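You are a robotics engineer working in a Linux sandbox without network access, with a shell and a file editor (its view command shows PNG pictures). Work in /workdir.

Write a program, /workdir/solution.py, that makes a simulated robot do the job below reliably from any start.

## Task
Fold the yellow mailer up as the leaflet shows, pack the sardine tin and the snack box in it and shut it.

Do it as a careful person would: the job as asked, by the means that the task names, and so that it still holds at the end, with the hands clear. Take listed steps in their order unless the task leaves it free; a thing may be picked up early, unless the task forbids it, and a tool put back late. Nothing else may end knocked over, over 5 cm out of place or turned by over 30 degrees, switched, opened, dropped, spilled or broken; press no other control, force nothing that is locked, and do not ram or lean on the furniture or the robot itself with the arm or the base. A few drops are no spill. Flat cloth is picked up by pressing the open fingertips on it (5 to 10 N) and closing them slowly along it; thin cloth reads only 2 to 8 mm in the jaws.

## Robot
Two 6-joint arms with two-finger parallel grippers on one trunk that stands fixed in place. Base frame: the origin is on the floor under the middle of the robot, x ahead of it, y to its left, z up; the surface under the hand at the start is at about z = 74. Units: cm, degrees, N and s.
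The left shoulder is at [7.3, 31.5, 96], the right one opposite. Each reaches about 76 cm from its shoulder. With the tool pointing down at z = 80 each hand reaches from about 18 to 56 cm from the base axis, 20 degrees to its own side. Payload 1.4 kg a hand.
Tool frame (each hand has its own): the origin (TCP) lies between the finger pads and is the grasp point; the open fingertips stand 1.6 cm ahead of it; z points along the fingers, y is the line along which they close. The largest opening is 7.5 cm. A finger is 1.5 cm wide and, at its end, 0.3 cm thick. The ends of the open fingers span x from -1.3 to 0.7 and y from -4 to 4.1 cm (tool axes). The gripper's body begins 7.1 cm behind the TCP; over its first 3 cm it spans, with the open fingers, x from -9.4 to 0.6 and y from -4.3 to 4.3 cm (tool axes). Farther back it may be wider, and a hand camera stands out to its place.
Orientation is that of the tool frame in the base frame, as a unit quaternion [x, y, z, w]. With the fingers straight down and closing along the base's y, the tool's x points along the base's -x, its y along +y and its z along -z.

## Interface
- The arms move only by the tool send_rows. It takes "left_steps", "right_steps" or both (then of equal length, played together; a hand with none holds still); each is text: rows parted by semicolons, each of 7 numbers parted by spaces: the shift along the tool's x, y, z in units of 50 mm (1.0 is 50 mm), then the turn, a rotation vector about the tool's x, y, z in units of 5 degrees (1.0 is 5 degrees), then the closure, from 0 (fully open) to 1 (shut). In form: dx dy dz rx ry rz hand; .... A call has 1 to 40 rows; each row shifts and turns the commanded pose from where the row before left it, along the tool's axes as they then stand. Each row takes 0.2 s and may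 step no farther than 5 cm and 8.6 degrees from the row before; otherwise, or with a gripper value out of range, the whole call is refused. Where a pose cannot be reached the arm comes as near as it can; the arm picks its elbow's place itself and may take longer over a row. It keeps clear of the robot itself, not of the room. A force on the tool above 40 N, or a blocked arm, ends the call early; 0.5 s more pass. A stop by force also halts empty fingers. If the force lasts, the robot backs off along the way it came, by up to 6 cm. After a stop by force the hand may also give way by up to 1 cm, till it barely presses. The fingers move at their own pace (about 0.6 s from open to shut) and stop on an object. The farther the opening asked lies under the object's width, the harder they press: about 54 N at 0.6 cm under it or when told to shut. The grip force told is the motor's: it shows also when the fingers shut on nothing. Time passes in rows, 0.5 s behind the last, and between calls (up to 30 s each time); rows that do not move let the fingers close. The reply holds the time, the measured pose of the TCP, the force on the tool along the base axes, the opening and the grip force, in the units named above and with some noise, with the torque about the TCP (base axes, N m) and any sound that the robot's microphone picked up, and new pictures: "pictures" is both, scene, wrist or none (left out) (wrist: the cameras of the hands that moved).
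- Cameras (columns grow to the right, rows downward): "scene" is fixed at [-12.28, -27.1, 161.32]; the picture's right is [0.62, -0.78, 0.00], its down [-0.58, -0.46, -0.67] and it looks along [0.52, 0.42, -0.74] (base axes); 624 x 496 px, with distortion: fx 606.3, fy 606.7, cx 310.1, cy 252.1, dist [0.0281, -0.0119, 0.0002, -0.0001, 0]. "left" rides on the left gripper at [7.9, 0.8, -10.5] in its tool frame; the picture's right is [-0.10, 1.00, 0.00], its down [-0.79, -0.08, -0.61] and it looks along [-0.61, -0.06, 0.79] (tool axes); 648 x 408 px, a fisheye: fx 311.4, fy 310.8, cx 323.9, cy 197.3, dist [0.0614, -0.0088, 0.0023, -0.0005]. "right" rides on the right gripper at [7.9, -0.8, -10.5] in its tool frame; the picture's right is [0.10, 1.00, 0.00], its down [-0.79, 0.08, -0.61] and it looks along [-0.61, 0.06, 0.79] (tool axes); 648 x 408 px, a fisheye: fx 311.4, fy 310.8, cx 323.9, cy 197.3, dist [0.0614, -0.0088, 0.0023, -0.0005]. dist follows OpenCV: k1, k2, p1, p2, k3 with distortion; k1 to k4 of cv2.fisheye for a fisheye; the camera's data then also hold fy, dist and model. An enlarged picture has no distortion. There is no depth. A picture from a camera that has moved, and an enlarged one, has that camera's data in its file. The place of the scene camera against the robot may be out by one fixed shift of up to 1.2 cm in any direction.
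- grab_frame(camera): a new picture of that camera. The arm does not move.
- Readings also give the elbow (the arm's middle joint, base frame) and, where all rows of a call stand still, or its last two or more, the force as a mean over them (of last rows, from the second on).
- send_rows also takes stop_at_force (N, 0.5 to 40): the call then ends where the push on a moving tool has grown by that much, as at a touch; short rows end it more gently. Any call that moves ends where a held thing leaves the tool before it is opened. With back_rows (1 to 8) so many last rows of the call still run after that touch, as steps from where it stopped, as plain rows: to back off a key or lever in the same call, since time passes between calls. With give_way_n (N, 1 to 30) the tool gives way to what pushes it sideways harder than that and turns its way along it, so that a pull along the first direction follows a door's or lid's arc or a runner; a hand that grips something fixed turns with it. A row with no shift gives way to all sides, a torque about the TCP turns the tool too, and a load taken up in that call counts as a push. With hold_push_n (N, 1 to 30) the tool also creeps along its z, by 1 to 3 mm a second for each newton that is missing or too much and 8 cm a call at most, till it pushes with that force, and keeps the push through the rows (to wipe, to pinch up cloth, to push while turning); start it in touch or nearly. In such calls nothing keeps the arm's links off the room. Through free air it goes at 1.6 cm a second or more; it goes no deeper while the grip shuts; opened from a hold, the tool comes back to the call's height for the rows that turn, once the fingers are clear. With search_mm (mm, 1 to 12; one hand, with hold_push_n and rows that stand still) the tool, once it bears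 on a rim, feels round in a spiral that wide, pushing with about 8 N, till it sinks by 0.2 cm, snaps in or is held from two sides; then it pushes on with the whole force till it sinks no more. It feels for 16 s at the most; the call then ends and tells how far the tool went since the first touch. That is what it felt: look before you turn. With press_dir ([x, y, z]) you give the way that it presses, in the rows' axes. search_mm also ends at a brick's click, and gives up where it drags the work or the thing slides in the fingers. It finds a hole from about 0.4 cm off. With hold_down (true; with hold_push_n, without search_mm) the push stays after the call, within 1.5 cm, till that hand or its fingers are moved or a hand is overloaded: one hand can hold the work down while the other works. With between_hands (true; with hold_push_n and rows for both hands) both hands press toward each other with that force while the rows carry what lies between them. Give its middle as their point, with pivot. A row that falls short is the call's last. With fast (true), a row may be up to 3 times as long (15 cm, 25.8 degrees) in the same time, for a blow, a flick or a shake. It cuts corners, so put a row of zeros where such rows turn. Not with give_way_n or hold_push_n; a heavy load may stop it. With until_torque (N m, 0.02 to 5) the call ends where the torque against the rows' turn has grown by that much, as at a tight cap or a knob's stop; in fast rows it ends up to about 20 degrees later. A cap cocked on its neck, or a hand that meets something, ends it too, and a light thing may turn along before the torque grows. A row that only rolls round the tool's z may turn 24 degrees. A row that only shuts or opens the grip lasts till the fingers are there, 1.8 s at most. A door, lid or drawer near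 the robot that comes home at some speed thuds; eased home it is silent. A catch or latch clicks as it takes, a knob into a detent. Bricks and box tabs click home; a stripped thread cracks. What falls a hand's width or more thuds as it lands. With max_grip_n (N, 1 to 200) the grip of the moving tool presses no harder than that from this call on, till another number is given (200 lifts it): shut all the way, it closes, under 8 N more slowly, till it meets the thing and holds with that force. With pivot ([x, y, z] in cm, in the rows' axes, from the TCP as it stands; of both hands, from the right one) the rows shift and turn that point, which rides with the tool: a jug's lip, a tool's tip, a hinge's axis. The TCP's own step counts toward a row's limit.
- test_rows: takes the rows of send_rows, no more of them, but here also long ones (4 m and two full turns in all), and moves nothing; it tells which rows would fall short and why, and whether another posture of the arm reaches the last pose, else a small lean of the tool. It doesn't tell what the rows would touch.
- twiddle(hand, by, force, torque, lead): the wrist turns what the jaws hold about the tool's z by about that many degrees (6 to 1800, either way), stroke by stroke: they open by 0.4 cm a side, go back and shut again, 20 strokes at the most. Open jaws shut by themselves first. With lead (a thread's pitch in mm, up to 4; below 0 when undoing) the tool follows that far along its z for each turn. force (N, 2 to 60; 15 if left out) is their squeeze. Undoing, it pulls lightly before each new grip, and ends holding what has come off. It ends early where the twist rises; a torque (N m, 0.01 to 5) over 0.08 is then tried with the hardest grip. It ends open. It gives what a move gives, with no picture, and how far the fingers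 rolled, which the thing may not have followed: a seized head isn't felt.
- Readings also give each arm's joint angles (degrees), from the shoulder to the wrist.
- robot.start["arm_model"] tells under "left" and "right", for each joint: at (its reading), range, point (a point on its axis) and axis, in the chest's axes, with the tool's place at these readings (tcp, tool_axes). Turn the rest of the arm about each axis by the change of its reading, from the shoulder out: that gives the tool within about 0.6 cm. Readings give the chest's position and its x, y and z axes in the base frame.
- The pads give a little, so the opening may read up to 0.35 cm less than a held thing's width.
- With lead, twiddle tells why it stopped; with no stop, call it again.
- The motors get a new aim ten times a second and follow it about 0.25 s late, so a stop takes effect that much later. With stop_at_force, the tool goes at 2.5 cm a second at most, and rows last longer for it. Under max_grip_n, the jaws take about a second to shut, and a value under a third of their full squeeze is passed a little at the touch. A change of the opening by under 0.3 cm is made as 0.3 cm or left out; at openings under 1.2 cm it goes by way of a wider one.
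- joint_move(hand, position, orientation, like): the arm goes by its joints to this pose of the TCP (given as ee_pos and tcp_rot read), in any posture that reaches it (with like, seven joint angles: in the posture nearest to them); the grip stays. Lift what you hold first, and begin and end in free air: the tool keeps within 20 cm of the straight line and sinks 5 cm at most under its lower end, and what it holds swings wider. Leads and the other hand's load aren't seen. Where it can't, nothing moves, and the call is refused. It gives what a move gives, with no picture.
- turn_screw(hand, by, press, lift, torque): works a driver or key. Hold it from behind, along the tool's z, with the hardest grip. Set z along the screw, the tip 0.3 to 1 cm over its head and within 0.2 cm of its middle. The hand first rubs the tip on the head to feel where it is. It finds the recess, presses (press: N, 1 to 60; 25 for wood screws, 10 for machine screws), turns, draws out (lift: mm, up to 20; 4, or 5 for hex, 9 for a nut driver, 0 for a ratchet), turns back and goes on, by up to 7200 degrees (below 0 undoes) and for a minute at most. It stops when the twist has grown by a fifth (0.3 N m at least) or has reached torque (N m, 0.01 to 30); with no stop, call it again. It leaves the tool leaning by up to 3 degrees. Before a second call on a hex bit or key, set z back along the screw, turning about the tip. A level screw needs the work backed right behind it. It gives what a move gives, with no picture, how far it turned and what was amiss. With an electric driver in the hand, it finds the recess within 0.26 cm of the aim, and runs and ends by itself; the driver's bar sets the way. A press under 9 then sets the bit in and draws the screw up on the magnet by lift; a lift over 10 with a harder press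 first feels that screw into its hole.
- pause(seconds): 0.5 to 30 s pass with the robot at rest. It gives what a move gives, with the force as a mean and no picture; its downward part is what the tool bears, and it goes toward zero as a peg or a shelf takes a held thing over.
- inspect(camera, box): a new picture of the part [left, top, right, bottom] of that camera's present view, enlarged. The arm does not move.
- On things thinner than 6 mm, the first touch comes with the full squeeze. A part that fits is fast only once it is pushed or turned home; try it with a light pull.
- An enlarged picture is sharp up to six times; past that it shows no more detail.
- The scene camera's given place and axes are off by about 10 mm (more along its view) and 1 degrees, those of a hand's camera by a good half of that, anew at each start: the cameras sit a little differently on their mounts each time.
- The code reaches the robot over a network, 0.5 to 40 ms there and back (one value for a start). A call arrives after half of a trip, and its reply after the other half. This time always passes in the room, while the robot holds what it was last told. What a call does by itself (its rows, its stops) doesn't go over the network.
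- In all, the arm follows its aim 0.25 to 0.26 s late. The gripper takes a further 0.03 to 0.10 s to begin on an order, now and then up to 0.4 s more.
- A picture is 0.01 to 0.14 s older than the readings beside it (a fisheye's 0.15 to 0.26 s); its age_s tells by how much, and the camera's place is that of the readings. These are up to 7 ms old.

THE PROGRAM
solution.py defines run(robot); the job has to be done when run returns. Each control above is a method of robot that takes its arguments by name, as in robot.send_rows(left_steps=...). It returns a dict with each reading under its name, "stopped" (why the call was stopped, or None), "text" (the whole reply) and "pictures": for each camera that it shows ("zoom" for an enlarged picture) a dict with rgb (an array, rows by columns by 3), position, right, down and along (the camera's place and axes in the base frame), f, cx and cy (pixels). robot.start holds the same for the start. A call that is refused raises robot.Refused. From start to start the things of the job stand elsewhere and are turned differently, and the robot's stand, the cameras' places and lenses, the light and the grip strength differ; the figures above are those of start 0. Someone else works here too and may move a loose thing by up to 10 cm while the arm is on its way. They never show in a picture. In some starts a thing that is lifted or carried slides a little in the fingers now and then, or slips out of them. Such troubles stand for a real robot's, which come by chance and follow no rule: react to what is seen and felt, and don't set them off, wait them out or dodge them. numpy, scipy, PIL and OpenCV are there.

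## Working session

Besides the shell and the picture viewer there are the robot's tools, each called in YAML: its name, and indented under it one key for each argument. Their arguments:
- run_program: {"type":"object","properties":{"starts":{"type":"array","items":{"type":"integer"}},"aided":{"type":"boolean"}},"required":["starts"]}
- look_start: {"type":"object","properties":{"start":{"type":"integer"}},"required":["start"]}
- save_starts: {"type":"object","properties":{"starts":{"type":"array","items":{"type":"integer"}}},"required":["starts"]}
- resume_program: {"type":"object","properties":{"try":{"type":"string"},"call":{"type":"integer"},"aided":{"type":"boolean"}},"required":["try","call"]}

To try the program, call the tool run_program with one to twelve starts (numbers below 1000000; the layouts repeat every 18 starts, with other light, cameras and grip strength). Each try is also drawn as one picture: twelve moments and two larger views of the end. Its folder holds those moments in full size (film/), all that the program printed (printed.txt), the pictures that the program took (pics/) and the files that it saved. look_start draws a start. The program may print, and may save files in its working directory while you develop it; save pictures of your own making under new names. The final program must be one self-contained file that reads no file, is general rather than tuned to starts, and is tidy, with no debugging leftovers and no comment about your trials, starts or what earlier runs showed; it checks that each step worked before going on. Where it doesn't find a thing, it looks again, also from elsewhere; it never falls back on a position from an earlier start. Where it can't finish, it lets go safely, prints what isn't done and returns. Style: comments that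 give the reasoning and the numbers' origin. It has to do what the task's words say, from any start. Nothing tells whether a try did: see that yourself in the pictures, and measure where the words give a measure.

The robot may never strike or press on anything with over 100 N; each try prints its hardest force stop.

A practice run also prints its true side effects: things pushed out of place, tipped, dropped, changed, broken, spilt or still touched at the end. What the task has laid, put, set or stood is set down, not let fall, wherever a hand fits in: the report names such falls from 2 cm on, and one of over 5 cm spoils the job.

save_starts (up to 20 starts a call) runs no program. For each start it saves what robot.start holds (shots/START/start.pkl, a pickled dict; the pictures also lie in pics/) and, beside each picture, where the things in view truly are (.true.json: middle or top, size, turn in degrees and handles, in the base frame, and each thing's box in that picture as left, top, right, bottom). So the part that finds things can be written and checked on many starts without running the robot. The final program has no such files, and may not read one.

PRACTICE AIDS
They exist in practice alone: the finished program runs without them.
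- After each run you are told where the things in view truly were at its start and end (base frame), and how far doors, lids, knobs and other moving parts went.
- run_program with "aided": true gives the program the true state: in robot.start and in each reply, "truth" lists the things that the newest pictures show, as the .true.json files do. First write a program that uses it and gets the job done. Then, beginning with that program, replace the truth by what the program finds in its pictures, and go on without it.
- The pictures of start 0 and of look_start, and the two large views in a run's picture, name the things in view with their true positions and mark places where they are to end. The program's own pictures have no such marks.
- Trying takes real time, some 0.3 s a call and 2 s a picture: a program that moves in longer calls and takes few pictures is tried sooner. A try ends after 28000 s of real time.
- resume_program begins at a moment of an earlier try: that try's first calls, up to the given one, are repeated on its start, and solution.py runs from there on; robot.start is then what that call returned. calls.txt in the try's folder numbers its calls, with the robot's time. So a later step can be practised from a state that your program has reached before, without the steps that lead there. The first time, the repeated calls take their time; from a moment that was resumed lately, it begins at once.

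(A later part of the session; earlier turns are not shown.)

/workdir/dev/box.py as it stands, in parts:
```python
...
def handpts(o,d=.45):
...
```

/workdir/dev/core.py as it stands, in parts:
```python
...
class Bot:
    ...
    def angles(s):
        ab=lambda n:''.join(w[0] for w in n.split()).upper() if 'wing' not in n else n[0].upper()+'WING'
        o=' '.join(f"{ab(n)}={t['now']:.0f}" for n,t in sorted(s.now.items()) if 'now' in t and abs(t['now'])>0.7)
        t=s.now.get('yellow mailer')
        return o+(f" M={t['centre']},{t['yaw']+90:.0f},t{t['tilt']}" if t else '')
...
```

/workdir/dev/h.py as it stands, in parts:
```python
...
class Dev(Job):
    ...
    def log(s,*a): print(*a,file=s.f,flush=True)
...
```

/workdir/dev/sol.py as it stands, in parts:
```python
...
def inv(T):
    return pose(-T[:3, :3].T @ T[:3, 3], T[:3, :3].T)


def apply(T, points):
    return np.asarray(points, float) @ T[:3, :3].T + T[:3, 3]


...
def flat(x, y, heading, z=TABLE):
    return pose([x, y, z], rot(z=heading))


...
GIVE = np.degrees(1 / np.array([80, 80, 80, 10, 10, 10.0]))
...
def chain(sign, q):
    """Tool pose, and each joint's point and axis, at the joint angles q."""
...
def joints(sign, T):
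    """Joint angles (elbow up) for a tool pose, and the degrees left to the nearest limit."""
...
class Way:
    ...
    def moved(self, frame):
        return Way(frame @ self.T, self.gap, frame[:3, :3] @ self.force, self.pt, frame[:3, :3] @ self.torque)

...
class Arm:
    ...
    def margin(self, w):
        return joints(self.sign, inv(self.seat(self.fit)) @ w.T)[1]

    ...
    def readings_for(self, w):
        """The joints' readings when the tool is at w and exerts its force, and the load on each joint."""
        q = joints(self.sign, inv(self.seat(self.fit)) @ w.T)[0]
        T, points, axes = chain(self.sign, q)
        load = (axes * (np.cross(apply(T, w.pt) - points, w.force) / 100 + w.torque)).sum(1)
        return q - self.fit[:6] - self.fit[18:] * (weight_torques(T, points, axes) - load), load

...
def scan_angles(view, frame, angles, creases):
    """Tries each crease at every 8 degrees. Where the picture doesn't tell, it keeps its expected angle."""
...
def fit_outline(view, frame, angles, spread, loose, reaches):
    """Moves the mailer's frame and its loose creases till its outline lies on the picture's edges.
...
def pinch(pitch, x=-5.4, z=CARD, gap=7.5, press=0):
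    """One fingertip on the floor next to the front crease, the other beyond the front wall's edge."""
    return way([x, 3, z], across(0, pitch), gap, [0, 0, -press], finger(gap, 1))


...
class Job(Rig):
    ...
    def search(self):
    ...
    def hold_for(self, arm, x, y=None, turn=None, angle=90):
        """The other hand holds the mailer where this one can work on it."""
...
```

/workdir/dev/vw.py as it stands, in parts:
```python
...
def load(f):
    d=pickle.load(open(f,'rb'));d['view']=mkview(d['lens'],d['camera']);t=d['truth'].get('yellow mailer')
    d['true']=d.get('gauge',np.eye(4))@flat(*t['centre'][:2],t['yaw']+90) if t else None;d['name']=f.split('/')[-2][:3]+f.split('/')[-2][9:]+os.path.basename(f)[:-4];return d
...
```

View /tmp/v.png

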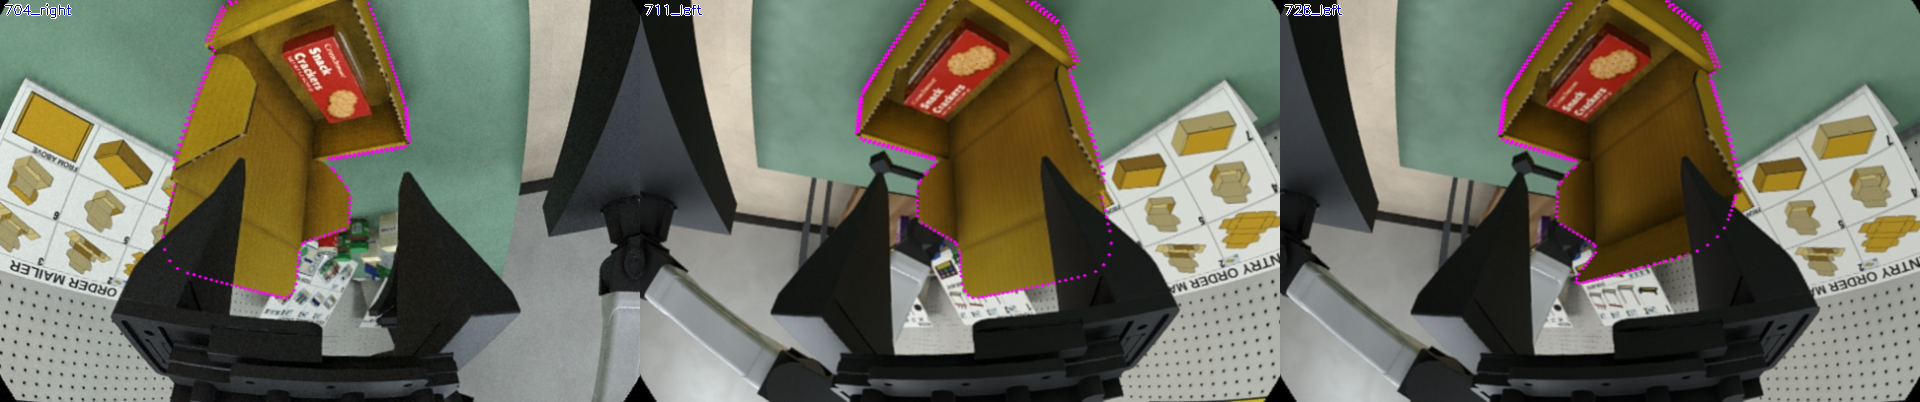

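```bash
cd /workdir; cat > /tmp/w2.py <<'E'
import sys,json;sys.path.insert(0,'/workdir/dev')
from vw import *
import re
for lg in sorted(glob.glob('/workdir/runs/08[679]_*/log.txt')):
    d=os.path.dirname(lg);n=0
    for l in open(lg):
        if l[0]=='#': n=int(l.split()[0][1:])
        m=re.search(r'MEASURE.* (left|right) wing \d+>([\d.]+)/([\d.]+)',l)
        if not m: continue
        f=glob.glob(f'{d}/v{n+2:03d}_*.pkl')
        if not f or f[0][-5]==m[1][0]: continue
        D=load(f[0]);v=D['view'];name=m[1]+' wing';o=[]
        for prior,sp in((93,6),(85,6),(85,15),(80,15)):
            A={**D['angles'],name:prior};spread=[2,2,.1,.3,.3,5]
            for loose in ({name:sp},{name:sp,'lid':sp}):
                fr=fit_outline(v,D['box'],A,spread,loose,(32,16,8)).frame
                fit=fit_outline(v,fr,scan_angles(v,fr,A,loose),spread,loose,(16,8,4));o.append(f"{fit.angles[name]:.0f}")
        print(d[-11:],m[1][0],m[3],'|',*o)
E
dev/py /tmp/w2.py; for f in runs/08[4679]_*/log.txt; do grep -H ' s[an][ra]\[' $f | grep -v 'deliver\|carry\|slide\|release\|#[0-9] ' | sed 's/runs.//;s/.log.txt//' | awk -F'|' '{print substr($1,1,42), $2}' | cut -c1-140; done | head -50
```

```text
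086_start36 r 94.2 | 90 93 88 88 89 91 89 91
086_start36 l 94.2 | 92 91 93 95 92 91 92 91
086_start47 r 94.1 | 92 93 90 88 91 91 92 91
086_start47 l 93.2 | 91 90 92 92 90 89 90 89
086_start50 r 90.6 | 87 88 84 86 84 86 84 86
086_start50 l 84.2 | 88 88 82 83 81 81 80 80
086_start53 r 95.1 | 93 92 94 88 94 91 94 92
086_start53 l 91.9 | 90 90 91 91 90 89 90 89
087_start40 r 95.0 | 91 92 92 87 91 91 91 91
087_start40 l 93.3 | 92 92 89 92 91 92 91 92
087_start42 r 76.2 | 75 75 79 80 77 77 77 77
087_start42 r 93.6 | 91 93 89 91 91 92 91 92
087_start42 l 91.0 | 88 89 86 86 86 87 86 86
087_start43 r 94.4 | 92 93 87 89 91 92 90 92
087_start43 l 94.4 | 91 91 92 92 91 91 91 91
087_start45 r 89.6 | 89 90 88 88 89 89 89 89
087_start45 l 91.6 | 89 89 89 86 88 87 88 87
087_start52 r 92.4 | 90 90 88 88 89 89 89 89
087_start52 l 92.9 | 89 90 90 90 88 89 88 89
087_start57 r 94.5 | 93 92 89 89 92 91 93 91
087_start57 l 94.2 | 90 91 92 92 89 90 89 90
89_start103 r 93.5 | 93 92 88 88 91 91 93 91
89_start103 l 93.5 | 92 92 92 90 91 92 91 92
89_start105 r 93.8 | 90 92 87 88 87 91 87 90
89_start105 l 92.2 | 90 90 91 91 90 89 90 89
084_start34:#625 fold_wing:1314 t893 L(6.1  FW90 lW137 L-2 dM(0.6,-0.5,-1)t1 sar[40.6, -2.2, 75.4],-94
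084_start35:#651 push:1422 t944 L(-0.0,-3.  BW91 FW90 lW93 L7 rI87 rW76 rP93 T53 dM(-2.6,0.0,-3) sar[37.2, -2.5, 75.3],-100 sna[37.3, -1.6, 
084_start35:#679 push:1422 t990 L(-4.9,-2.  BW91 FW90 lW93 L16 rI87 rW76 rP93 T47 dM(-0.9,-0.1,-2) sar[36.1, -2.2, 75.3],-102 sna[36.3, -1.3
084_start35:#687 push:1422 t997 L(-2.2,-3.  BW91 FW90 lW93 L8 rI87 rW76 rP93 T55 dM(-2.3,-0.2,-3) sar[34.9, -2.0, 75.3],-103 sna[35.2, -1.1,
084_start35:#731 push:1422 t1058 L(-0.9,-5  BW91 FW90 L15 rI85 rW76 rP95 T53 dM(-0.7,-1.3,4) sar[33.7, -3.0, 75.3],-99 sna[33.9, -2.0, 77.3]
084_start35:#758 push:1422 t1103 L(-5.1,-2  BW91 FW90 lW93 L16 rI85 rW76 rP95 T48 dM(-1.0,0.1,-3) sar[32.5, -2.8, 75.3],-105 sna[32.8, -1.9,
084_start35:#766 push:1422 t1110 L(-2.5,-3  BW91 FW90 lW93 L9 rI85 rW76 rP94 T53 dM(-2.2,0.1,-5) sar[31.3, -2.5, 75.3],-107 sna[31.7, -1.6, 
084_start35:#802 push:1422 t1161 L(-2.9,-3  BW91 FW90 lW93 L9 rI85 rW76 rP94 T53 dM(-2.6,0.1,-1) sar[29.3, -2.2, 75.3],-106 sna[29.7, -1.3, 
084_start35:#834 push:1422 t1208 L(-4.0,-3  BW91 FW90 lW93 L20 rI85 rW76 rP94 T49 dM(-0.5,0.3,0) sar[28.3, -1.9, 75.3],-107
084_start35:#835 push:1422 t1209 L(-3.6,-3  BW91 FW90 lW93 L19 rI85 rW76 rP94 T49 dM(-0.8,0.4,-1) sna[28.6, -1.0, 77.3],72
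084_start35:#838 push:1422 t1213 L(0.3,-3.  BW91 FW90 lW93 L8 rI85 rW76 rP94 T55 dM(-2.5,0.3,-1) sar[26.6, -1.5, 75.3],-108 sna[27.2, -0.7, 
084_start39:#539 jaws t816 L(-0.1,-0.3,1.7  BW90 FW90 rW5 dM(1.9,-15.4,1)t2 sar[40.3, -3.5, 75.0],-90
084_start41:#528 jaws t766 L(-0.2,0.0,2.5)  BW89 FW90 dM(0.1,0.0,-1) sna[40.6, -3.6, 77.3],-90
084_start41:#542 jaws t780 L(-6.1,4.1,2.6)  BW89 FW90 dM(-0.0,-0.1,-1) sar[40.7, -3.5, 75.3],90
084_start41:#589 fold_wing:1313 t846 L(5.6  FW90 lW141 L-4 dM(0.7,-0.5,-1) sar[41.5, -12.8, 75.3],85
084_start48:#525 jaws t768 L(-6.1,4.2,2.5)  BW89 FW90 dM(0.2,0.0,-0) sna[40.7, -4.4, 77.3],89
086_start36:#60 jaws t77 L(-12.4,32.2,0.6)   dM(0.0,0.0,-0) sar[32.4, 47.1, 75.0],180
086_start36:#511 jaws t759 L(-8.0,61.0,0.5  rW3 dM(0.3,0.0,1) sna[31.2, 57.8, 75.0],0
086_start47:#493 jaws t736 L(-0.2,0.1,1.0)  BW89 FW90 dM(0.1,0.1,1) sar[39.4, -2.9, 75.3],-89
086_start50:#561 fold_wing:1319 t826 L(6.2  FW90 lW139 dM(0.9,-0.7,-1) sar[41.6, -12.1, 75.3],-94 sna[41.3, -12.0, 77.3],87
086_start53:#573 jaws t865 L(-6.2,4.3,2.4)  BW90 FW90 dM(-0.1,-0.1,1) sar[38.3, -3.3, 75.3],-89
086_start53:#587 fold_wing:1319 t883 R(6.6  BW88 FW90 L-2 rW144 dM(0.7,0.4,2) sar[39.7, 2.4, 75.3],-87
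086_start53:#625 fold_wing:1319 t933 L(6.3  BW88 FW90 lW146 L-3 dM(0.2,-0.4,-0) sna[39.5, -2.6, 77.3],85
086_start53:#690 push:1431 t1026 L(-7.3,-2  BW91 FW89 L86 rW95 T94 dM(-0.9,0.3,1) sar[39.1, -1.8, 75.3],-99
087_start40:#477 jaws t703 L(-0.0,-0.0,0.9  BW89 FW90 dM(0.1,-0.0,1) sar[39.1, -3.2, 75.3],-90
087_start40:#560 jaws t806 R(-6.1,-4.1,2.5  BW90 FW90 rW95 dM(-0.0,0.0,-0) sar[39.3, -2.4, 75.3],-96 sna[40.5, 1.6, 77.3],82
087_start40:#693 shut:1395 t1010 L(-4.0,0.  BW91 FW90 L79 rW95 T98 dM(0.2,-0.1,-0) sar[38.4, -3.5, 75.3],-97
087_start40:#744 shut:1395 t1090 L(-3.8,0.  BW91 FW89 L91 rW95 T88 dM(0.2,0.0,1) sna[39.4, 0.4, 77.3],83
087_start42:#576 fold_wing:1322 t820 R(4.4  FW89 L-2 rW98 dM(1.6,0.8,3)t1 sar[40.2, 2.3, 75.4],-85 sna[40.3, 2.4, 77.4],-86
087_start43:#500 jaws t730 L(-0.0,0.3,0.7)  BW89 FW90 dM(0.2,0.0,1) sar[39.8, -1.5, 75.3],-87
087_start43:#530 jaws t767 L(-0.3,0.3,2.3)  BW89 FW90 dM(0.4,0.1,1) sna[39.7, -1.7, 77.3],-87
087_start45:#67 pick:1524 t78 R(17.3,-30.8   dM(0.0,0.0,0) sna[50.2, -18.6, 75.0],-152
087_start45:#70 pick:1524 t80 R(16.6,-26.3   dM(0.0,0.0,0) sna[51.1, -16.8, 75.0],-152
087_start45:#485 jaws t707 L(-0.3,0.2,1.1)  BW89 FW89 dM(0.1,0.1,1) sar[40.9, -1.8, 75.3],-88
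087_start45:#542 fold_wing:1322 t776 R(5.4  FW90 L-4 rW134 dM(0.8,0.7,2) sar[41.6, 8.3, 75.3],-86
087_start52:#521 jaws t761 L(-6.1,4.3,2.5)  BW89 FW90 dM(0.1,-0.0,2) sar[39.7, -2.4, 75.3],-89
087_start52:#533 fold_wing:1322 t778 R(5.3  FW90 L-4 rW135 dM(0.8,0.6,3) sar[40.6, 2.8, 75.3],-87 sna[40.6, 2.6, 77.3],-87
087_start52:#577 fold_wing:1322 t833 L(5.3  BW88 FW90 lW143 L-4 dM(0.3,-0.3,-0) sar[40.2, -2.1, 75.3],-94 sna[40.2, -2.3, 77.3],-94
089_start103:#526 jaws t760 L(0.1,0.1,0.8)  BW89 FW89 dM(0.3,0.1,1) sar[39.7, -1.5, 75.3],93
089_start105:#539 fold_wing:1322 t775 R(5.  FW90 L-4 rW137 dM(0.8,0.5,3) sar[41.2, 3.0, 75.3],-87 sna[41.1, 3.1, 77.3],93
```

```bash
cd /workdir; cat > dev/exp.py <<'E'
from h import *
def run(robot):
    s=Dev(robot,load=(87,14));a=s.right
    def rel(tag):
        T=s.truth;m=T['yellow mailer'];B=flat(*m['centre'][:2],m['yaw']+90)
        s.log('  REL',tag,s.reply['time'],m['centre'],m['yaw'],[(apply(inv(B),T[k]['centre']).round(2).tolist(),T[k]['yaw'],T[k]['tilt'],k in s.now) for k in('sardine tin','snack box')],a.opening)
    c=s.call
    def call(control,**k):
        r=c(control,**k);rel(control[:4]);return r
    s.call=call
    s.hold_for(s.left,40.5)
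E
```

```text
(no output)
```

resume_program:
  try: "087_start40"
  call: 551
  aided: true

```text
start 40: the program ran to its end; ended at 811 s after 14 calls; force stops 0; side effects: mailer front is still touched; picture: runs/090_start40/film.png
truly, at the start (base frame, cm): yellow mailer middle [34.2, -0.4, 74.2], turned -88.0 degrees; sardine tin middle [45.8, 15.1, 75.3], turned -86.0 degrees; yellow mailer inside top [34.6, -0.3, 74.3], turned -88.0 degrees; snack box middle [53.3, -36.1, 75.0], turned -92.0 degrees; tomato paste can middle [45.2, 47.0, 78.3], turned -83.0 degrees; yellow mailer right outer wall middle [34.8, -13.8, 74.2], turned to 0.0 degrees (shut 90.0, open 0.0); yellow mailer right front ear middle [25.6, -13.5, 74.1], turned to 0.0 degrees (shut 90.0, open 0.0); saltine stack middle [45.2, 38.2, 78.3], turned -83.0 degrees; yellow mailer right wall top middle [34.9, -17.3, 74.2], turned to 0.0 degrees (shut 90.0, open 0.0); yellow mailer right inner wall middle [35.1, -20.8, 74.2], turned to 0.0 degrees (shut 90.0, open 0.0); yellow mailer front wall middle [24.9, -0.8, 74.2], turned to 0.0 degrees (shut 90.0, open 0.0); yellow mailer right back ear middle [43.9, -12.7, 74.2], turned to 0.0 degrees (shut 90.0, open 0.0); yellow mailer back wall middle [43.5, 0.0, 74.2], turned to -0.0 degrees (shut 90.0, open 0.0); saltine stack middle [54.0, 47.0, 78.3], turned -97.0 degrees; salsa jar middle [54.0, 38.2, 78.0], turned -97.0 degrees; yellow mailer left inner wall middle [33.3, 20.0, 74.2], turned to -0.0 degrees (shut 90.0, open 0.0)
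truly, at the end (base frame, cm): yellow mailer middle [39.9, -9.5, 74.1], turned -93.0 degrees; sardine tin middle [39.5, -9.4, 75.3], turned -94.0 degrees; yellow mailer inside top [40.3, -9.5, 74.3], turned -93.0 degrees; snack box middle [39.5, -9.2, 77.3], turned 87.0 degrees; yellow mailer front wall middle [33.8, -9.2, 77.3], turned to 90.5 degrees (shut 90.0, open 0.0); yellow mailer right front ear middle [36.0, -19.3, 77.1], turned to 89.5 degrees (shut 90.0, open 0.0); yellow mailer right inner wall middle [39.4, -19.1, 77.4], turned to 89.4 degrees (shut 90.0, open 0.0); yellow mailer right outer wall middle [39.4, -19.9, 77.3], turned to 89.6 degrees (shut 90.0, open 0.0); yellow mailer right wall top middle [39.4, -19.5, 80.5], turned to 90.0 degrees (shut 90.0, open 0.0); yellow mailer right back ear middle [42.8, -19.7, 77.2], turned to 89.5 degrees (shut 90.0, open 0.0); yellow mailer back wall middle [46.1, -9.8, 77.3], turned to 89.6 degrees (shut 90.0, open 0.0); yellow mailer right lid wing middle [43.4, -18.7, 86.6], turned to 94.9 degrees (shut 90.0, open 0.0); yellow mailer left front ear middle [37.0, 0.6, 77.1], turned to 89.5 degrees (shut 90.0, open 0.0); yellow mailer left inner wall middle [40.4, 0.1, 77.4], turned to 90.5 degrees (shut 90.0, open 0.0); yellow mailer lid middle [46.2, -9.8, 86.4], turned to -0.4 degrees (shut 90.0, open 0.0); yellow mailer left wall top middle [40.4, 0.5, 80.5], turned to 88.8 degrees (shut 90.0, open 0.0)
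truly, parts that move: yellow mailer right outer wall turns from 90 (shut) to 0 (open) degrees: 0 at the start, 0 to 90.4 on the way, 89.6 at the end; yellow mailer right front ear turns from 90 (shut) to 0 (open) degrees: 0 at the start, 0 to 160.9 on the way, 89.5 at the end; yellow mailer right wall top turns from 90 (shut) to 0 (open) degrees: 0 at the start, 0 to 90.2 on the way, 90 at the end; yellow mailer right inner wall turns from 90 (shut) to 0 (open) degrees: 0 at the start, 0 to 108.7 on the way, 89.4 at the end; yellow mailer front wall turns from 90 (shut) to 0 (open) degrees: 0 at the start, 0 to 114 on the way, 90.5 at the end; yellow mailer right back ear turns from 90 (shut) to 0 (open) degrees: 0 at the start, -13.5 to 157.7 on the way, 89.5 at the end; yellow mailer back wall turns from 90 (shut) to 0 (open) degrees: -0 at the start, -0.2 to 142.4 on the way, 89.6 at the end; yellow mailer left inner wall turns from 90 (shut) to 0 (open) degrees: -0 at the start, -0 to 108.7 on the way, 90.5 at the end
```

```bash
cd /workdir; cut -c1-200 runs/090_start40/log.txt
```

```text
  REL send 798.1 [40.3, -2.0, 74.1] -96.0 [([-0.52, 0.15, 1.3], -97.0, 0, True), ([-0.44, 0.36, 3.3], 84.0, 0, True)] 7.49
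#552 locate:1024 t798 R(-4.3,-9.1,20.2) o7.49 | FW90 rW95 dM(0.2,-0.2,0)
  REL send 799.2 [40.3, -2.0, 74.1] -96.0 [([-0.52, 0.15, 1.3], -97.0, 0, True), ([-0.44, 0.36, 3.3], 84.0, 0, True)] 7.49
  REL grab 799.2 [40.3, -2.0, 74.1] -96.0 [([-0.52, 0.15, 1.3], -97.0, 0, True), ([-0.44, 0.36, 3.3], 84.0, 0, True)] 7.49
  MEASURE err(-0.25,0.09,0.2) prior(-0.2,0.2,-0) 113 0.57 
  REL send 801.8 [40.3, -2.0, 74.1] -96.0 [([-0.52, 0.15, 1.3], -97.0, 0, True), ([-0.44, 0.36, 3.3], 84.0, 0, True)] 3.0
#555 take_hold:1100 t802 R(-6.5,-4.3,8.4)e(-0.3,-0.1,-0.1) o3.0 | BW90 FW90 rW95 dM(0.2,-0.1,-0)
  REL send 802.9 [40.3, -2.0, 74.1] -96.0 [([-0.52, 0.15, 1.3], -97.0, 0, True), ([-0.44, 0.36, 3.3], 84.0, 0, True)] 3.0
#556 take_hold:1101 t803 R(-6.5,-4.2,2.4) o3.0 | BW90 FW90 rW95 dM(0.2,-0.1,-0)
  REL send 803.6 [40.3, -2.0, 74.1] -96.0 [([-0.52, 0.15, 1.3], -97.0, 0, True), ([-0.44, 0.36, 3.3], 84.0, 0, True)] 3.0
#557 take_hold:1101 t804 R(-6.4,-4.3,2.4) o3.0 | BW90 FW90 rW95 dM(0.2,-0.1,-0)
  REL send 804.3 [40.3, -2.0, 74.1] -96.0 [([-0.52, 0.15, 1.3], -97.0, 0, True), ([-0.44, 0.36, 3.3], 84.0, 0, True)] 3.0
#558 take_hold:1101 t804 R(-6.2,-4.1,2.6) o3.0 | BW90 FW90 rW95 dM(0.2,-0.1,-0)
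  REL send 805.3 [40.1, -2.0, 74.1] -96.0 [([-0.42, 0.16, 1.3], -97.0, 0, True), ([-0.34, 0.37, 3.3], 84.0, 0, True)] 0.2
  REL send 806.0 [40.1, -2.0, 74.1] -96.0 [([-0.42, 0.16, 1.3], -97.0, 0, True), ([-0.34, 0.37, 3.3], 84.0, 0, True)] 0.2
#560 jaws t806 R(-6.0,-4.1,2.6) o0.2 | BW90 FW90 rW95 dM(0.0,-0.1,-0)
  REL send 806.7 [40.1, -2.0, 74.2] -96.0 [([-0.51, 0.05, 1.4], -97.0, 0, True), ([-0.44, 0.36, 3.4], 84.0, 0, True)] 0.2
#561 carry:1118 t807 R(-6.1,-4.2,2.7) o0.2 | BW90 FW90 rW95 dM(0.0,-0.1,-0)
  REL send 808.8 [39.6, -9.6, 74.2] -93.0 [([-0.4, 0.08, 1.4], -94.0, 1, True), ([-0.32, 0.38, 3.4], 87.0, 1, True)] 0.2
#562 carry:1120 t809 R(-6.3,-4.3,2.7)e(-0.2,-0.2,-0.2) o0.2 | BW90 FW90 rW95 dM(-0.2,-0.3,-0)t1 sar[39.2, -9.5, 75.4],-94 sna[39.3, -9.2, 77.4],87
  REL send 809.5 [39.7, -9.6, 74.1] -93.0 [([-0.4, 0.08, 1.3], -94.0, 0, True), ([-0.32, 0.38, 3.3], 87.0, 0, True)] 0.2
#563 carry:1121 t810 R(-6.2,-4.2,2.6) o0.2 | BW90 FW90 rW95 dM(-0.1,-0.3,-0)
  REL send 810.2 [39.7, -9.6, 74.1] -93.0 [([-0.4, 0.08, 1.3], -94.0, 0, True), ([-0.32, 0.38, 3.3], 87.0, 0, True)] 0.2
#564 carry:1121 t810 R(-6.2,-4.3,2.6) o0.2 | BW90 FW90 rW95 dM(-0.1,-0.3,-0)
  REL send 810.9 [39.9, -9.5, 74.1] -93.0 [([-0.4, 0.08, 1.3], -94.0, 0, True), ([-0.42, 0.28, 3.3], 87.0, 0, True)] 0.2
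#565 carry:1121 t811 R(-6.1,-4.2,2.6) o0.2 | BW90 FW90 rW95 dM(0.0,-0.1,-0)
```

```bash
cd /workdir; n=$(grep 'SAVED 10' runs/089_start103/log.txt | awk '{print $3}'); W=175 dev/lg 89 103 $n $((n+22)); grep -h 'draw_side_over:129[0-9]' runs/08[679]_*/log.txt | awk '{print $2}' | sort | uniq -c; grep -n 'def draw_side_over' -A17 dev/sol.py | cut -c1-60
```

```text
#417 roll_side:1261 t636 L(-1.8,27.1,13.9)F(-5,-1,-1) o3.0 | BW88 FW90 lBE85 lFE93 rW6 dM(0.4,0.0,1)t1
#418 draw_side_over:1284 t638 L(1.0,26.9,5.9) o0.0 | BW88 FW90 lFE93 rW6 dM(0.4,0.0,1)t1
#419 draw_side_over:1285 t640 R(-5.6,-5.1,3.4) o0.22 | BW88 FW90 lFE93 rW6 dM(0.3,-0.9,2)t1
#420 draw_side_over:1286 t641 L(1.0,25.9,1.3) o0.0 | BW88 FW90 lFE93 rW6 dM(0.3,-0.9,2)t1
#421 draw_side_over:1287 t642 L(1.0,21.7,1.2) o0.0 | BW88 FW90 lBE85 lFE93 dM(0.3,-0.9,2)t1
#422 draw_side_over:1290 t644 L(1.0,21.5,2.4) o0.0 R(-5.2,-2.5,4.3)e(0.5,1.9,1.8) o0.22 | BW88 FW90 lBE85 lFE93 lO5 dM(1.0,1.3,2)t6
#423 draw_side_over:1293 t645 L(1.6,19.6,6.8) o0.0 | BW88 FW90 lBE85 lFE93 lO5 dM(0.6,-1.0,-0)t6
#424 draw_side_over:1293 t646 L(2.3,15.6,10.5) o0.0 | BW88 FW90 lBE85 lFE93 lO5 dM(0.6,-1.0,-0)t6
#425 draw_side_over:1293 t648 L(2.6,10.2,11.9) o3.0 | FW90 lBE85 lFE93 lO5 dM(0.6,-1.0,-0)t6
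#426 draw_side_over:1293 t648 L(2.6,7.7,11.2) o5.97 | FW89 lBE85 lFE93 lO5 dM(0.6,-1.0,0)t6
#427 draw_side_over:1293 t649 L(2.6,5.8,9.2)F(-4,2,3) o6.97 | BW88 FW89 lBE85 lFE93 lO5 dM(0.6,-1.0,0)t6
#428 draw_side_over:1293 t650 L(1.0,6.3,4.9)e(-1.5,1.2,-2.0) o6.97 | BW88 FW89 lBE85 lFE93 lO5 dM(0.6,-1.0,0)t6
#429 draw_side_over:1293 t652 L(0.9,6.5,3.1)e(-1.6,1.2,-1.8) o6.48 | BW88 FW89 lBE85 lFE93 lO5 dM(0.6,-1.0,0)t6
#430 draw_side_over:1293 t653 L(1.0,7.1,1.6)e(-1.5,1.0,-1.5) o4.97 | BW88 FW88 lBE85 lFE93 lO5 dM(0.7,-1.0,0)t5
#431 draw_side_over:1293 t654 L(1.2,7.7,0.8)e(-1.3,0.6,-1.1) o3.78 | BW88 FW86 lBE85 lFE93 lO5 dM(0.7,-1.0,0)t5
#432 roll_side:1267 t654 L(1.6,9.7,0.8)e(-0.9,0.4,-0.4)F(-4,2,7) o3.24 | BW88 FW86 lBE85 lFE93 lO5 dM(0.6,-1.0,0)t5
#433 roll_side:1267 t655 L(1.9,9.7,0.9)e(-0.6,0.4,-0.3)F(-5,3,7) o3.24 | BW88 FW87 lBE85 lFE93 lO5 dM(0.6,-1.1,0)t5
#434 lock_side:1303 t656 R(-5.2,-3.0,4.2)e(0.5,1.4,1.7)F(-2,-6,7) o0.22 | BW88 FW86 lBE85 lFE94 lO5 dM(1.2,0.8,1)t5
#435 lock_side:1304 t657 L(2.8,10.0,1.2) o0.22 | BW89 FW87 dM(1.6,0.4,-0)t2
TROUBLE lock the left wall | the left wall doesn't fold double ['roll_side:1268', 'lock_side:1306']
#436 jaws t658 L(3.1,9.8,1.5)e(0.6,-0.1,0.3) o2.21 | BW89 FW87 lBE86 lO2 dM(1.5,0.5,-0)t3
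#437 withdraw:1661 t660 L(-5.4,9.8,13.8) o2.21 | BW89 FW87 lBE85 lO3 rW6 dM(1.5,0.5,1)t3
     17 draw_side_over:1290
    153 draw_side_over:1293
1277:    def draw_side_over(self, arm, bent):
1278-        """A flat side is first lifted off the bench by
1279-        ways = [side_push(*row) for row in SIDE_PUSH]
1280-        if bent:
1281-            ways = [side_catch(y) for y in (22, 10.8)] 
1282-            self.travel(arm, ways[0])
1283-        else:
1284-            self.travel(arm, way([1, 27, 6], along(58, 
1285-            self.go(self.holder, self.held(90, heeled(1
1286-            self.reach(arm, way([1, 26, 1.2], along(58,
1287-            self.go(arm, way([1, 21.8, 1.2], along(58, 
1288-        self.angles.update({arm.name + " outer": 48, ar
1289-        # The front wall leans out a little: from 91 de
1290-        self.move(self.placed({arm: ways[0], self.holde
1291-        for w in ways[1:]:
1292-            self.follow()
1293-            self.go(arm, w, step=1.5)
1294-
```

```bash
cd /workdir; grep -H 'draw_side_over:1285\|draw_side_over:1280' runs/08[679]_*/log.txt | sed 's/runs.//;s/.log.txt//;s/draw_side_over//;s/_start//' | awk -F'|' '{n=split($2,a," ");print $1,a[n]}' | cut -c1-100; n=$(grep 'SAVED 9' runs/089_start103/log.txt | awk '{print $3}'); W=150 dev/lg 89 103 $n $((n+36)) | cut -c1-150
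```

```text
08636:#366 :1280 t580 R(0.9,-27.0,5.9) o0.0  dM(-0.1,0.0,-0)
08636:#431 :1280 t668 L(0.9,26.9,5.9) o0.0  dM(0.2,-0.1,1)
08647:#367 :1280 t572 R(0.9,-27.2,6.3)e(-0.1,-0.2,0.3)F(3,-2,-3) o0.0  dM(0.2,0.1,-0)
08647:#433 :1280 t663 L(0.8,27.0,5.9) o0.0  dM(0.1,-0.0,1)
08650:#346 :1280 t543 R(1.0,-27.0,5.9)F(4,-3,-3) o0.0  dM(-0.1,-0.1,-1)
08650:#411 :1280 t635 L(0.9,26.9,6.1) o0.0  dM(0.3,-0.1,1)t1
08653:#404 :1280 t655 R(0.9,-26.7,5.6)e(-0.1,0.3,-0.4) o0.0  dM(-0.0,-0.1,-0)
08653:#472 :1280 t744 L(0.8,27.0,6.0) o0.0  dM(-0.0,-0.2,2)
08740:#351 :1285 t544 L(-6.0,4.6,3.5)F(-1,-3,8) o0.2  dM(0.1,-0.0,-0)t5
08740:#418 :1285 t634 R(-5.5,-4.9,3.5) o0.2  dM(0.3,-0.2,1)t10
08742:#342 :1285 t526 L(-6.2,4.6,3.2)e(-0.3,-0.1,-0.4)F(1,-2,5) o0.21  dM(-0.5,0.2,-1)t3
08742:#409 :1285 t616 R(-5.6,-5.0,3.5) o0.21  dM(0.3,-0.3,1)t9
08743:#375 :1285 t574 L(-5.6,4.6,3.3)e(0.3,-0.2,-0.3)F(-3,-2,7) o0.21  dM(0.4,0.2,0)t3
08743:#444 :1285 t664 R(-5.7,-4.9,3.4) o0.21  dM(0.3,-0.2,1)t9
08745:#359 :1285 t547 L(-6.2,4.8,3.1)e(-0.2,-0.2,-0.4)F(1,-3,7) o0.22  dM(-0.3,0.3,-3)t2
08745:#425 :1285 t636 R(-5.8,-5.1,3.3) o0.21  dM(0.1,-0.1,1)t9
08752:#352 :1285 t551 L(-5.9,4.8,3.1)e(-0.0,-0.1,-0.4)F(-1,-2,8) o0.22  dM(0.0,0.4,-1)t2
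08752:#419 :1285 t640 R(-5.5,-4.6,3.6) o0.22  dM(0.3,-0.0,1)t10
08757:#390 :1285 t625 L(-5.8,4.5,3.5)F(1,-3,5) o0.22  dM(0.3,-0.0,-1)t5
08757:#459 :1285 t716 R(-5.9,-5.2,3.4) o0.22  dM(0.1,-0.5,1)t10
089103:#351 :1285 t549 L(-6.2,4.6,3.2)e(-0.3,-0.0,-0.4)F(2,-3,7) o0.24  dM(-0.5,0.3,-1)t2
089103:#419 :1285 t640 R(-5.6,-5.1,3.4) o0.22  dM(0.3,-0.9,2)t1
089103:#463 :1285 t689 R(-5.5,-4.8,3.5) o0.22  dM(0.5,-0.3,1)t10
089105:#351 :1285 t543 L(-6.1,4.2,3.4)F(1,-2,5) o0.21  dM(-0.1,0.1,-0)t4
089105:#422 :1285 t636 R(-5.9,-4.8,3.5) o0.21  dM(0.1,-0.2,2)t10
#381 roll_side:1275 t581 R(-2.1,-27.2,14.0) o3.02 | BW88 FW91 dM(0.3,0.4,1)
SAVED 9 381
#382 let_go:1110 t581 L(-6.0,3.5,2.9)e(-0.1,-0.6,0.4)F(1,4,13) o0.22 | BW88 FW90 dM(0.3,-0.3,0)
#383 let_go:1110 t582 L(-6.1,3.5,2.9)e(-0.1,-0.6,0.4)F(-1,3,13) o0.22 | BW88 FW90 dM(0.3,-0.3,0)
#384 let_go:1110 t583 L(-6.0,3.4,3.0)e(-0.1,-0.7,0.4)F(2,-1,11) o0.22 | BW88 FW90 dM(0.3,-0.3,0)
#385 jaws t584 L(-7.3,6.2,0.8)e(-1.5,1.3,-1.8)F(-0,0,5) o2.81 | BW88 FW90 rW6 dM(0.1,0.6,2)
#386 let_go:1114 t585 L(-9.9,15.3,8.3)e(-3.8,3.1,-3.2) o2.81 | BW88 FW90 rW6 dM(-3.0,3.2,-2)
#387 hold_for:1134 t587 L(-1.7,26.9,14.0) o3.13 | rW6 dM(-3.0,3.2,-2)
#388 locate:1024 t589 R(-5.4,-8.4,20.2) o7.51 | rW6 dM(-3.0,3.2,-2)
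  MEASURE err(0.13,-0.14,-0.7) prior(3.1,-3.1,2) 111 0.61 
#391 take_hold:1100 t592 R(-6.3,-4.4,8.5) o3.02 | BW88 FW90 rW6 dM(-0.1,0.1,1)
#392 take_hold:1101 t593 R(-6.3,-4.5,2.4) o3.02 | BW88 FW90 rW6 dM(-0.1,0.1,1)
#393 take_hold:1101 t594 R(-6.3,-4.5,2.4) o3.02 | BW88 FW90 rW6 dM(-0.1,0.1,1)
#394 take_hold:1101 t595 R(-6.1,-4.1,2.5) o3.02 | BW88 FW90 rW6 dM(-0.1,0.1,1)
#396 jaws t596 R(-6.1,-4.1,2.5) o0.22 | BW88 FW90 rW6 dM(-0.0,0.1,-0)
#397 carry:1118 t597 R(-6.2,-4.2,2.8) o0.22 | BW88 FW90 rW6 dM(-0.1,0.0,-0)t1
#398 carry:1120 t599 R(-6.3,-4.2,2.8) o0.22 | BW88 FW90 rW6 dM(-0.4,0.1,0)t1
#399 carry:1121 t600 R(-6.2,-4.2,2.6) o0.22 | BW88 FW90 rW6 dM(-0.2,0.2,0)t1
#400 locate:1024 t602 L(-5.2,8.5,20.3)F(-4,3,-2) o7.51 | BW88 FW90 rW6 dM(-0.1,0.2,0)t1
  MEASURE err(-0.27,0.05,-1.4) prior(0.1,-0.2,-0) back 88>87.2/88.2 92 0.7 
#403 fold_ears:1220 t605 L(-7.9,19.1,6.0) o0.0 | BW88 FW90 rW6 dM(0.3,-0.0,1)t1
#404 fold_ears:1222 t606 L(-7.9,18.0,3.2) o0.0 | BW88 FW90 dM(0.3,-0.0,1)t1
#405 fold_ears:1223 t612 L(-3.9,6.3,3.0)e(0.3,0.3,-0.1) o0.0 | BW88 FW90 lFE167 dM(0.8,-0.4,0)t1
#406 fold_ears:1224 t614 L(-0.9,14.1,5.0) o0.0 | BW88 FW90 lFE93 dM(0.7,-0.3,0)t1
#407 fold_ears:1227 t617 L(9.1,22.0,7.1) o0.0 | BW88 FW90 lFE93 dM(0.4,-0.1,1)t1
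#408 fold_ears:1229 t618 L(8.2,17.9,1.2)F(6,3,-3) o0.0 | BW88 FW90 lFE93 dM(0.4,-0.1,1)t1
#409 fold_ears:1229 t619 L(8.0,18.0,1.2)e(-0.2,-0.0,-0.3) o0.0 | BW88 FW90 lFE93 dM(0.4,-0.1,1)t1
#410 fold_ears:1229 t620 L(8.1,18.0,1.5) o0.0 | BW88 FW90 lFE93 dM(0.4,-0.1,1)t1
#411 fold_ears:1230 t626 L(3.9,6.1,2.4)e(-0.2,-0.0,0.8) o0.0 | BW88 FW90 lBE153 lFE93 dM(0.2,-0.0,1)
#412 fold_ears:1231 t628 L(2.1,19.1,5.5)e(0.1,0.1,0.5) o0.0 | BW88 FW90 lBE85 lFE93 dM(0.2,-0.0,1)
#413 fold_ears:1234 t632 L(-1.8,26.9,13.9) o3.08 | BW88 FW90 lBE85 lFE93 rW6 dM(0.3,-0.1,0)t1
#414 locate:1024 t633 L(-5.6,15.4,20.3) o7.51 | BW88 FW90 lBE85 lFE93 rW6 dM(0.3,-0.1,0)t1
  MEASURE err(-0.39,-0.00,-1.2) prior(-0.3,0.2,-0) back 87>87.3/88.3 left front ear 88>88.0/93.1 left back ear 88>88.2/85.0 115 0.67 
SAVED 10 416
#417 roll_side:1261 t636 L(-1.8,27.1,13.9)F(-5,-1,-1) o3.0 | BW88 FW90 lBE85 lFE93 rW6 dM(0.4,0.0,1)t1
```

```bash
cd /workdir; cat > /tmp/r.py <<'E'
import sys,pickle
sys.path.insert(0,'/workdir/dev')
from sol import *
import box as OB
np.set_printoptions(suppress=True,precision=1,linewidth=200)
A=[pickle.load(open(f'/workdir/runs/{d}/4.state','rb'))['left'] for d in('089_start103','089_start105','087_start40','087_start42','087_start43','087_start45')]
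for h in(42,50,58):
  print('heading',h)
  for y in(-5,-2,1):
    o=[]
    for x in(36,38,40,42):
        m=[];bx=99
        for w in (pinch(12,z=8),pinch(-4.5,press=25),pinch(28,press=19.4,gap=7),pinch(48,press=15.4,gap=6.5)):
            w=w.moved(flat(x,y,h));mm=99
            for a in A:
                q,load=a.readings_for(w);g=chain(1,q+GIVE*load)[0];mm=min(mm,joints(1,g)[1],a.margin(w))
                Q=apply(g,OB.handpts(w.gap,.9)[:,:3]);Q=Q[Q[:,2]<88];bx=min(bx,Q[:,0].min())
            m.append(f'{mm:3.0f}')
        o.append(''.join(m)+f' b{bx:.0f}')
    print(f'y{y:3d}',' | '.join(o))
E
dev/py /tmp/r.py; grep -h 'raise_front_wall:11[5-6][0-9]' runs/089_start103/log.txt | cut -c1-140 | head -24
```

```text
heading 42
y -5  19 30 36 30 b17 |  15 27 31 23 b19 |  10 19 25 10 b21 |   0  8 10 -8 b22
y -2  24 36 39 31 b17 |  21 34 35 25 b19 |  17 32 30 18 b21 |  12 28 24  7 b22
y  1  27 42 41 31 b17 |  25 40 37 25 b19 |  21 38 33 19 b21 |  18 35 28 12 b22
heading 50
y -5  19 24 41 39 b17 |  15 15 37 37 b19 |   9  4 31 29 b21 |  -3 -7 16 11 b23
y -2  24 32 44 39 b17 |  21 30 40 38 b19 |  17 26 36 31 b21 |  12 18 30 24 b23
y  1  28 38 47 39 b17 |  25 36 43 37 b19 |  22 34 38 32 b21 |  18 31 34 25 b23
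heading 58
y -5  19 11 46 40 b17 |  15  1 42 40 b19 |   5-10 36 40 b21 |  -8-21 21 31 b22
y -2  25 28 50 40 b17 |  21 25 46 39 b19 |  17 15 41 39 b21 |  12  4 36 39 b23
y  1  29 35 52 39 b17 |  26 32 48 39 b19 |  23 29 44 39 b21 |  19 26 39 39 b23
#187 raise_front_wall:1150 t246 L(-5.4,3.2,9.1)F(3,6,0) o7.51 |  dM(0.1,0.0,-0)
#188 raise_front_wall:1151 t248 L(-5.6,2.9,1.1) o7.51 |  dM(0.1,0.0,-0)
#189 raise_front_wall:1151 t248 L(-5.3,3.1,0.8) o7.51 |  dM(0.1,0.0,-0)
#190 raise_front_wall:1151 t249 L(-5.4,3.1,0.9) o7.51 |  dM(0.1,0.0,-0)
#191 raise_front_wall:1152 t251 L(-5.3,3.8,0.4)e(0.1,0.8,0.1)F(2,2,28) o7.51 |  dM(0.1,0.0,-0)
#194 raise_front_wall:1156 t261 L(-5.2,3.4,-0.1)e(0.4,0.4,-0.4)F(1,5,21) o4.0 | FW8 dM(-0.2,-0.0,-0)
#196 raise_front_wall:1159 t267 L(-5.4,3.1,1.0) o7.51 | FW8 dM(-0.3,0.0,1)
#197 raise_front_wall:1160 t268 L(-5.5,3.0,9.1)F(-1,-6,-2) o7.51 | FW8 dM(-0.3,0.0,1)
#203 raise_front_wall:1150 t280 L(-5.4,3.5,8.9)e(-0.0,0.5,-0.1) o7.51 | FW8 dM(-0.0,0.1,1)
#204 raise_front_wall:1151 t281 L(-5.5,2.9,1.2) o7.51 | FW8 dM(-0.0,0.1,1)
#205 raise_front_wall:1151 t281 L(-5.4,3.1,0.9) o7.51 | FW8 dM(-0.0,0.1,1)
#206 raise_front_wall:1151 t282 L(-5.3,3.1,1.0) o7.51 | FW8 dM(-0.0,0.1,1)
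#207 raise_front_wall:1152 t284 L(-5.2,3.8,0.4)e(0.2,0.8,0.1)F(3,4,29) o7.51 | FW8 dM(-0.0,0.1,1)
#210 raise_front_wall:1156 t294 L(-6.4,3.1,0.6)e(-1.0,0.1,0.3)F(-2,-2,17) o5.86 | FW58 dM(-0.1,0.1,1)
#212 raise_front_wall:1159 t301 L(-5.6,3.1,1.1)e(-0.2,0.1,0.3)F(-2,-7,-1) o7.48 | FW24 dM(0.0,0.1,1)
#213 raise_front_wall:1160 t302 L(-5.4,3.1,9.0)F(2,8,-2) o7.48 | FW24 dM(0.0,0.1,1)
#219 raise_front_wall:1150 t313 L(-5.2,3.4,9.0)e(0.2,0.4,0.0)F(1,6,-0) o7.48 | FW24 dM(0.0,-0.0,0)
#220 raise_front_wall:1151 t314 L(-5.4,2.9,1.1) o7.48 | FW24 dM(0.0,-0.0,0)
#221 raise_front_wall:1152 t316 L(-5.3,3.7,0.4)e(0.1,0.7,0.1)F(3,3,29) o7.42 | FW24 dM(0.0,-0.0,0)
#224 raise_front_wall:1156 t327 L(-5.8,3.2,-0.2)e(0.3,0.2,-0.5)F(-0,3,15) o1.97 | FW116 dM(-0.5,-0.1,0)
#226 raise_front_wall:1159 t334 L(-5.3,3.4,0.6)e(0.1,0.4,-0.2) o7.48 | FW66 dM(-0.5,-0.1,0)
#227 raise_front_wall:1160 t335 L(-5.3,3.1,8.9) o7.48 | FW66 dM(-0.5,-0.1,0)
```

```bash
cd /workdir; grep -i -B2 -A3 'force\|40 N' runs/087_start52/log.txt | cut -c1-230 | head -24; grep -n 'rBE-\|lBE-' runs/08[79]_*/log.txt | cut -c1-170 | head
```

```text
#382 let_go:1110 t583 L(-5.9,4.3,2.8)F(-3,6,13) o0.22 | BW88 FW90 dM(0.3,0.3,1)
#383 let_go:1110 t584 L(-5.9,4.2,2.8)F(3,4,8) o0.22 | BW88 FW90 dM(0.4,0.2,1)
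#384 jaws t585 L(-6.6,5.6,1.1) o2.83 | BW88 FW90 dM(0.5,0.3,1) stopped in row 1 (left hand): the force on the tool passed its limit at 40 N (the readings are from after the stop); the commanded pose is now the measured one
#385 let_go:1114 t586 L(-6.3,12.5,11.1)e(-0.1,0.3,-0.4) o2.83 | BW88 FW90 rW6 dM(0.4,0.4,1)
#386 hold_for:1134 t588 L(-2.2,27.2,14.0) o3.12 | rW6 dM(0.4,0.4,1)
  JOINT 387 left 588.7 [ 0.11 -0.01  0.03]
runs/087_start40/log.txt:236:#312 raise_back_wall:1203 t456 R(0.6,-6.8,5.8)e(1.4,0.7,1.2)F(1,-2,8) o0.0 L(-7.6,4.4,2.0) o0.2 | BW139 FW46 L9 rBE-4 rW6 dM(0.3,0.3,2)
runs/087_start42/log.txt:226:#301 raise_back_wall:1203 t437 R(0.5,-6.8,5.7)e(1.4,0.7,1.1)F(3,0,9) o0.0 L(-8.1,4.5,2.0)e(-0.5,0.4,0.1) o0.21 | BW139 FW46 L9 rBE-3 rW5 dM(-
runs/087_start43/log.txt:257:#334 raise_back_wall:1203 t485 R(0.5,-6.7,5.6)e(1.4,0.8,1.1)F(5,1,5) o0.0 L(-8.0,4.4,1.8)e(-0.3,0.2,-0.1) o0.21 | BW138 FW46 L8 rBE-3 rW5 dM(
runs/087_start45/log.txt:240:#320 raise_back_wall:1203 t460 R(0.5,-6.7,5.6)e(1.4,0.8,1.0)F(4,-1,8) o0.0 L(-8.2,4.4,2.1)e(-0.4,0.2,0.3) o0.22 | BW138 FW45 L7 rBE-3 rW6 dM(
runs/087_start52/log.txt:237:#315 raise_back_wall:1203 t463 R(0.5,-6.6,5.7)e(1.4,0.9,1.2)F(3,-1,7) o0.0 L(-7.7,4.3,2.0) o0.22 | BW138 FW45 L10 rBE-4 rW6 dM(0.2,0.3,2)
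runs/087_start57/log.txt:269:#351 raise_back_wall:1203 t537 R(0.8,-7.0,5.8)e(1.7,0.5,1.3)F(3,-0,7) o0.0 L(-7.4,4.1,1.9) o0.22 | BW139 FW46 L10 rBE-4 rW6 dM(0.7,0.1,1)
runs/089_start103/log.txt:235:#311 raise_back_wall:1203 t460 R(0.4,-6.5,5.6)e(1.3,1.0,1.1)F(4,-1,8) o0.0 L(-8.1,4.5,1.9)e(-0.5,0.3,0.0) o0.22 | BW138 FW46 L8 rBE-3 rW6 dM
runs/089_start105/log.txt:234:#310 raise_back_wall:1203 t454 R(0.4,-6.5,5.7)e(1.3,1.0,1.2)F(5,-0,6) o0.0 L(-7.9,4.2,2.0)e(-0.3,0.3,0.1) o0.21 | BW138 FW46 L9 rBE-3 rW6 dM
```

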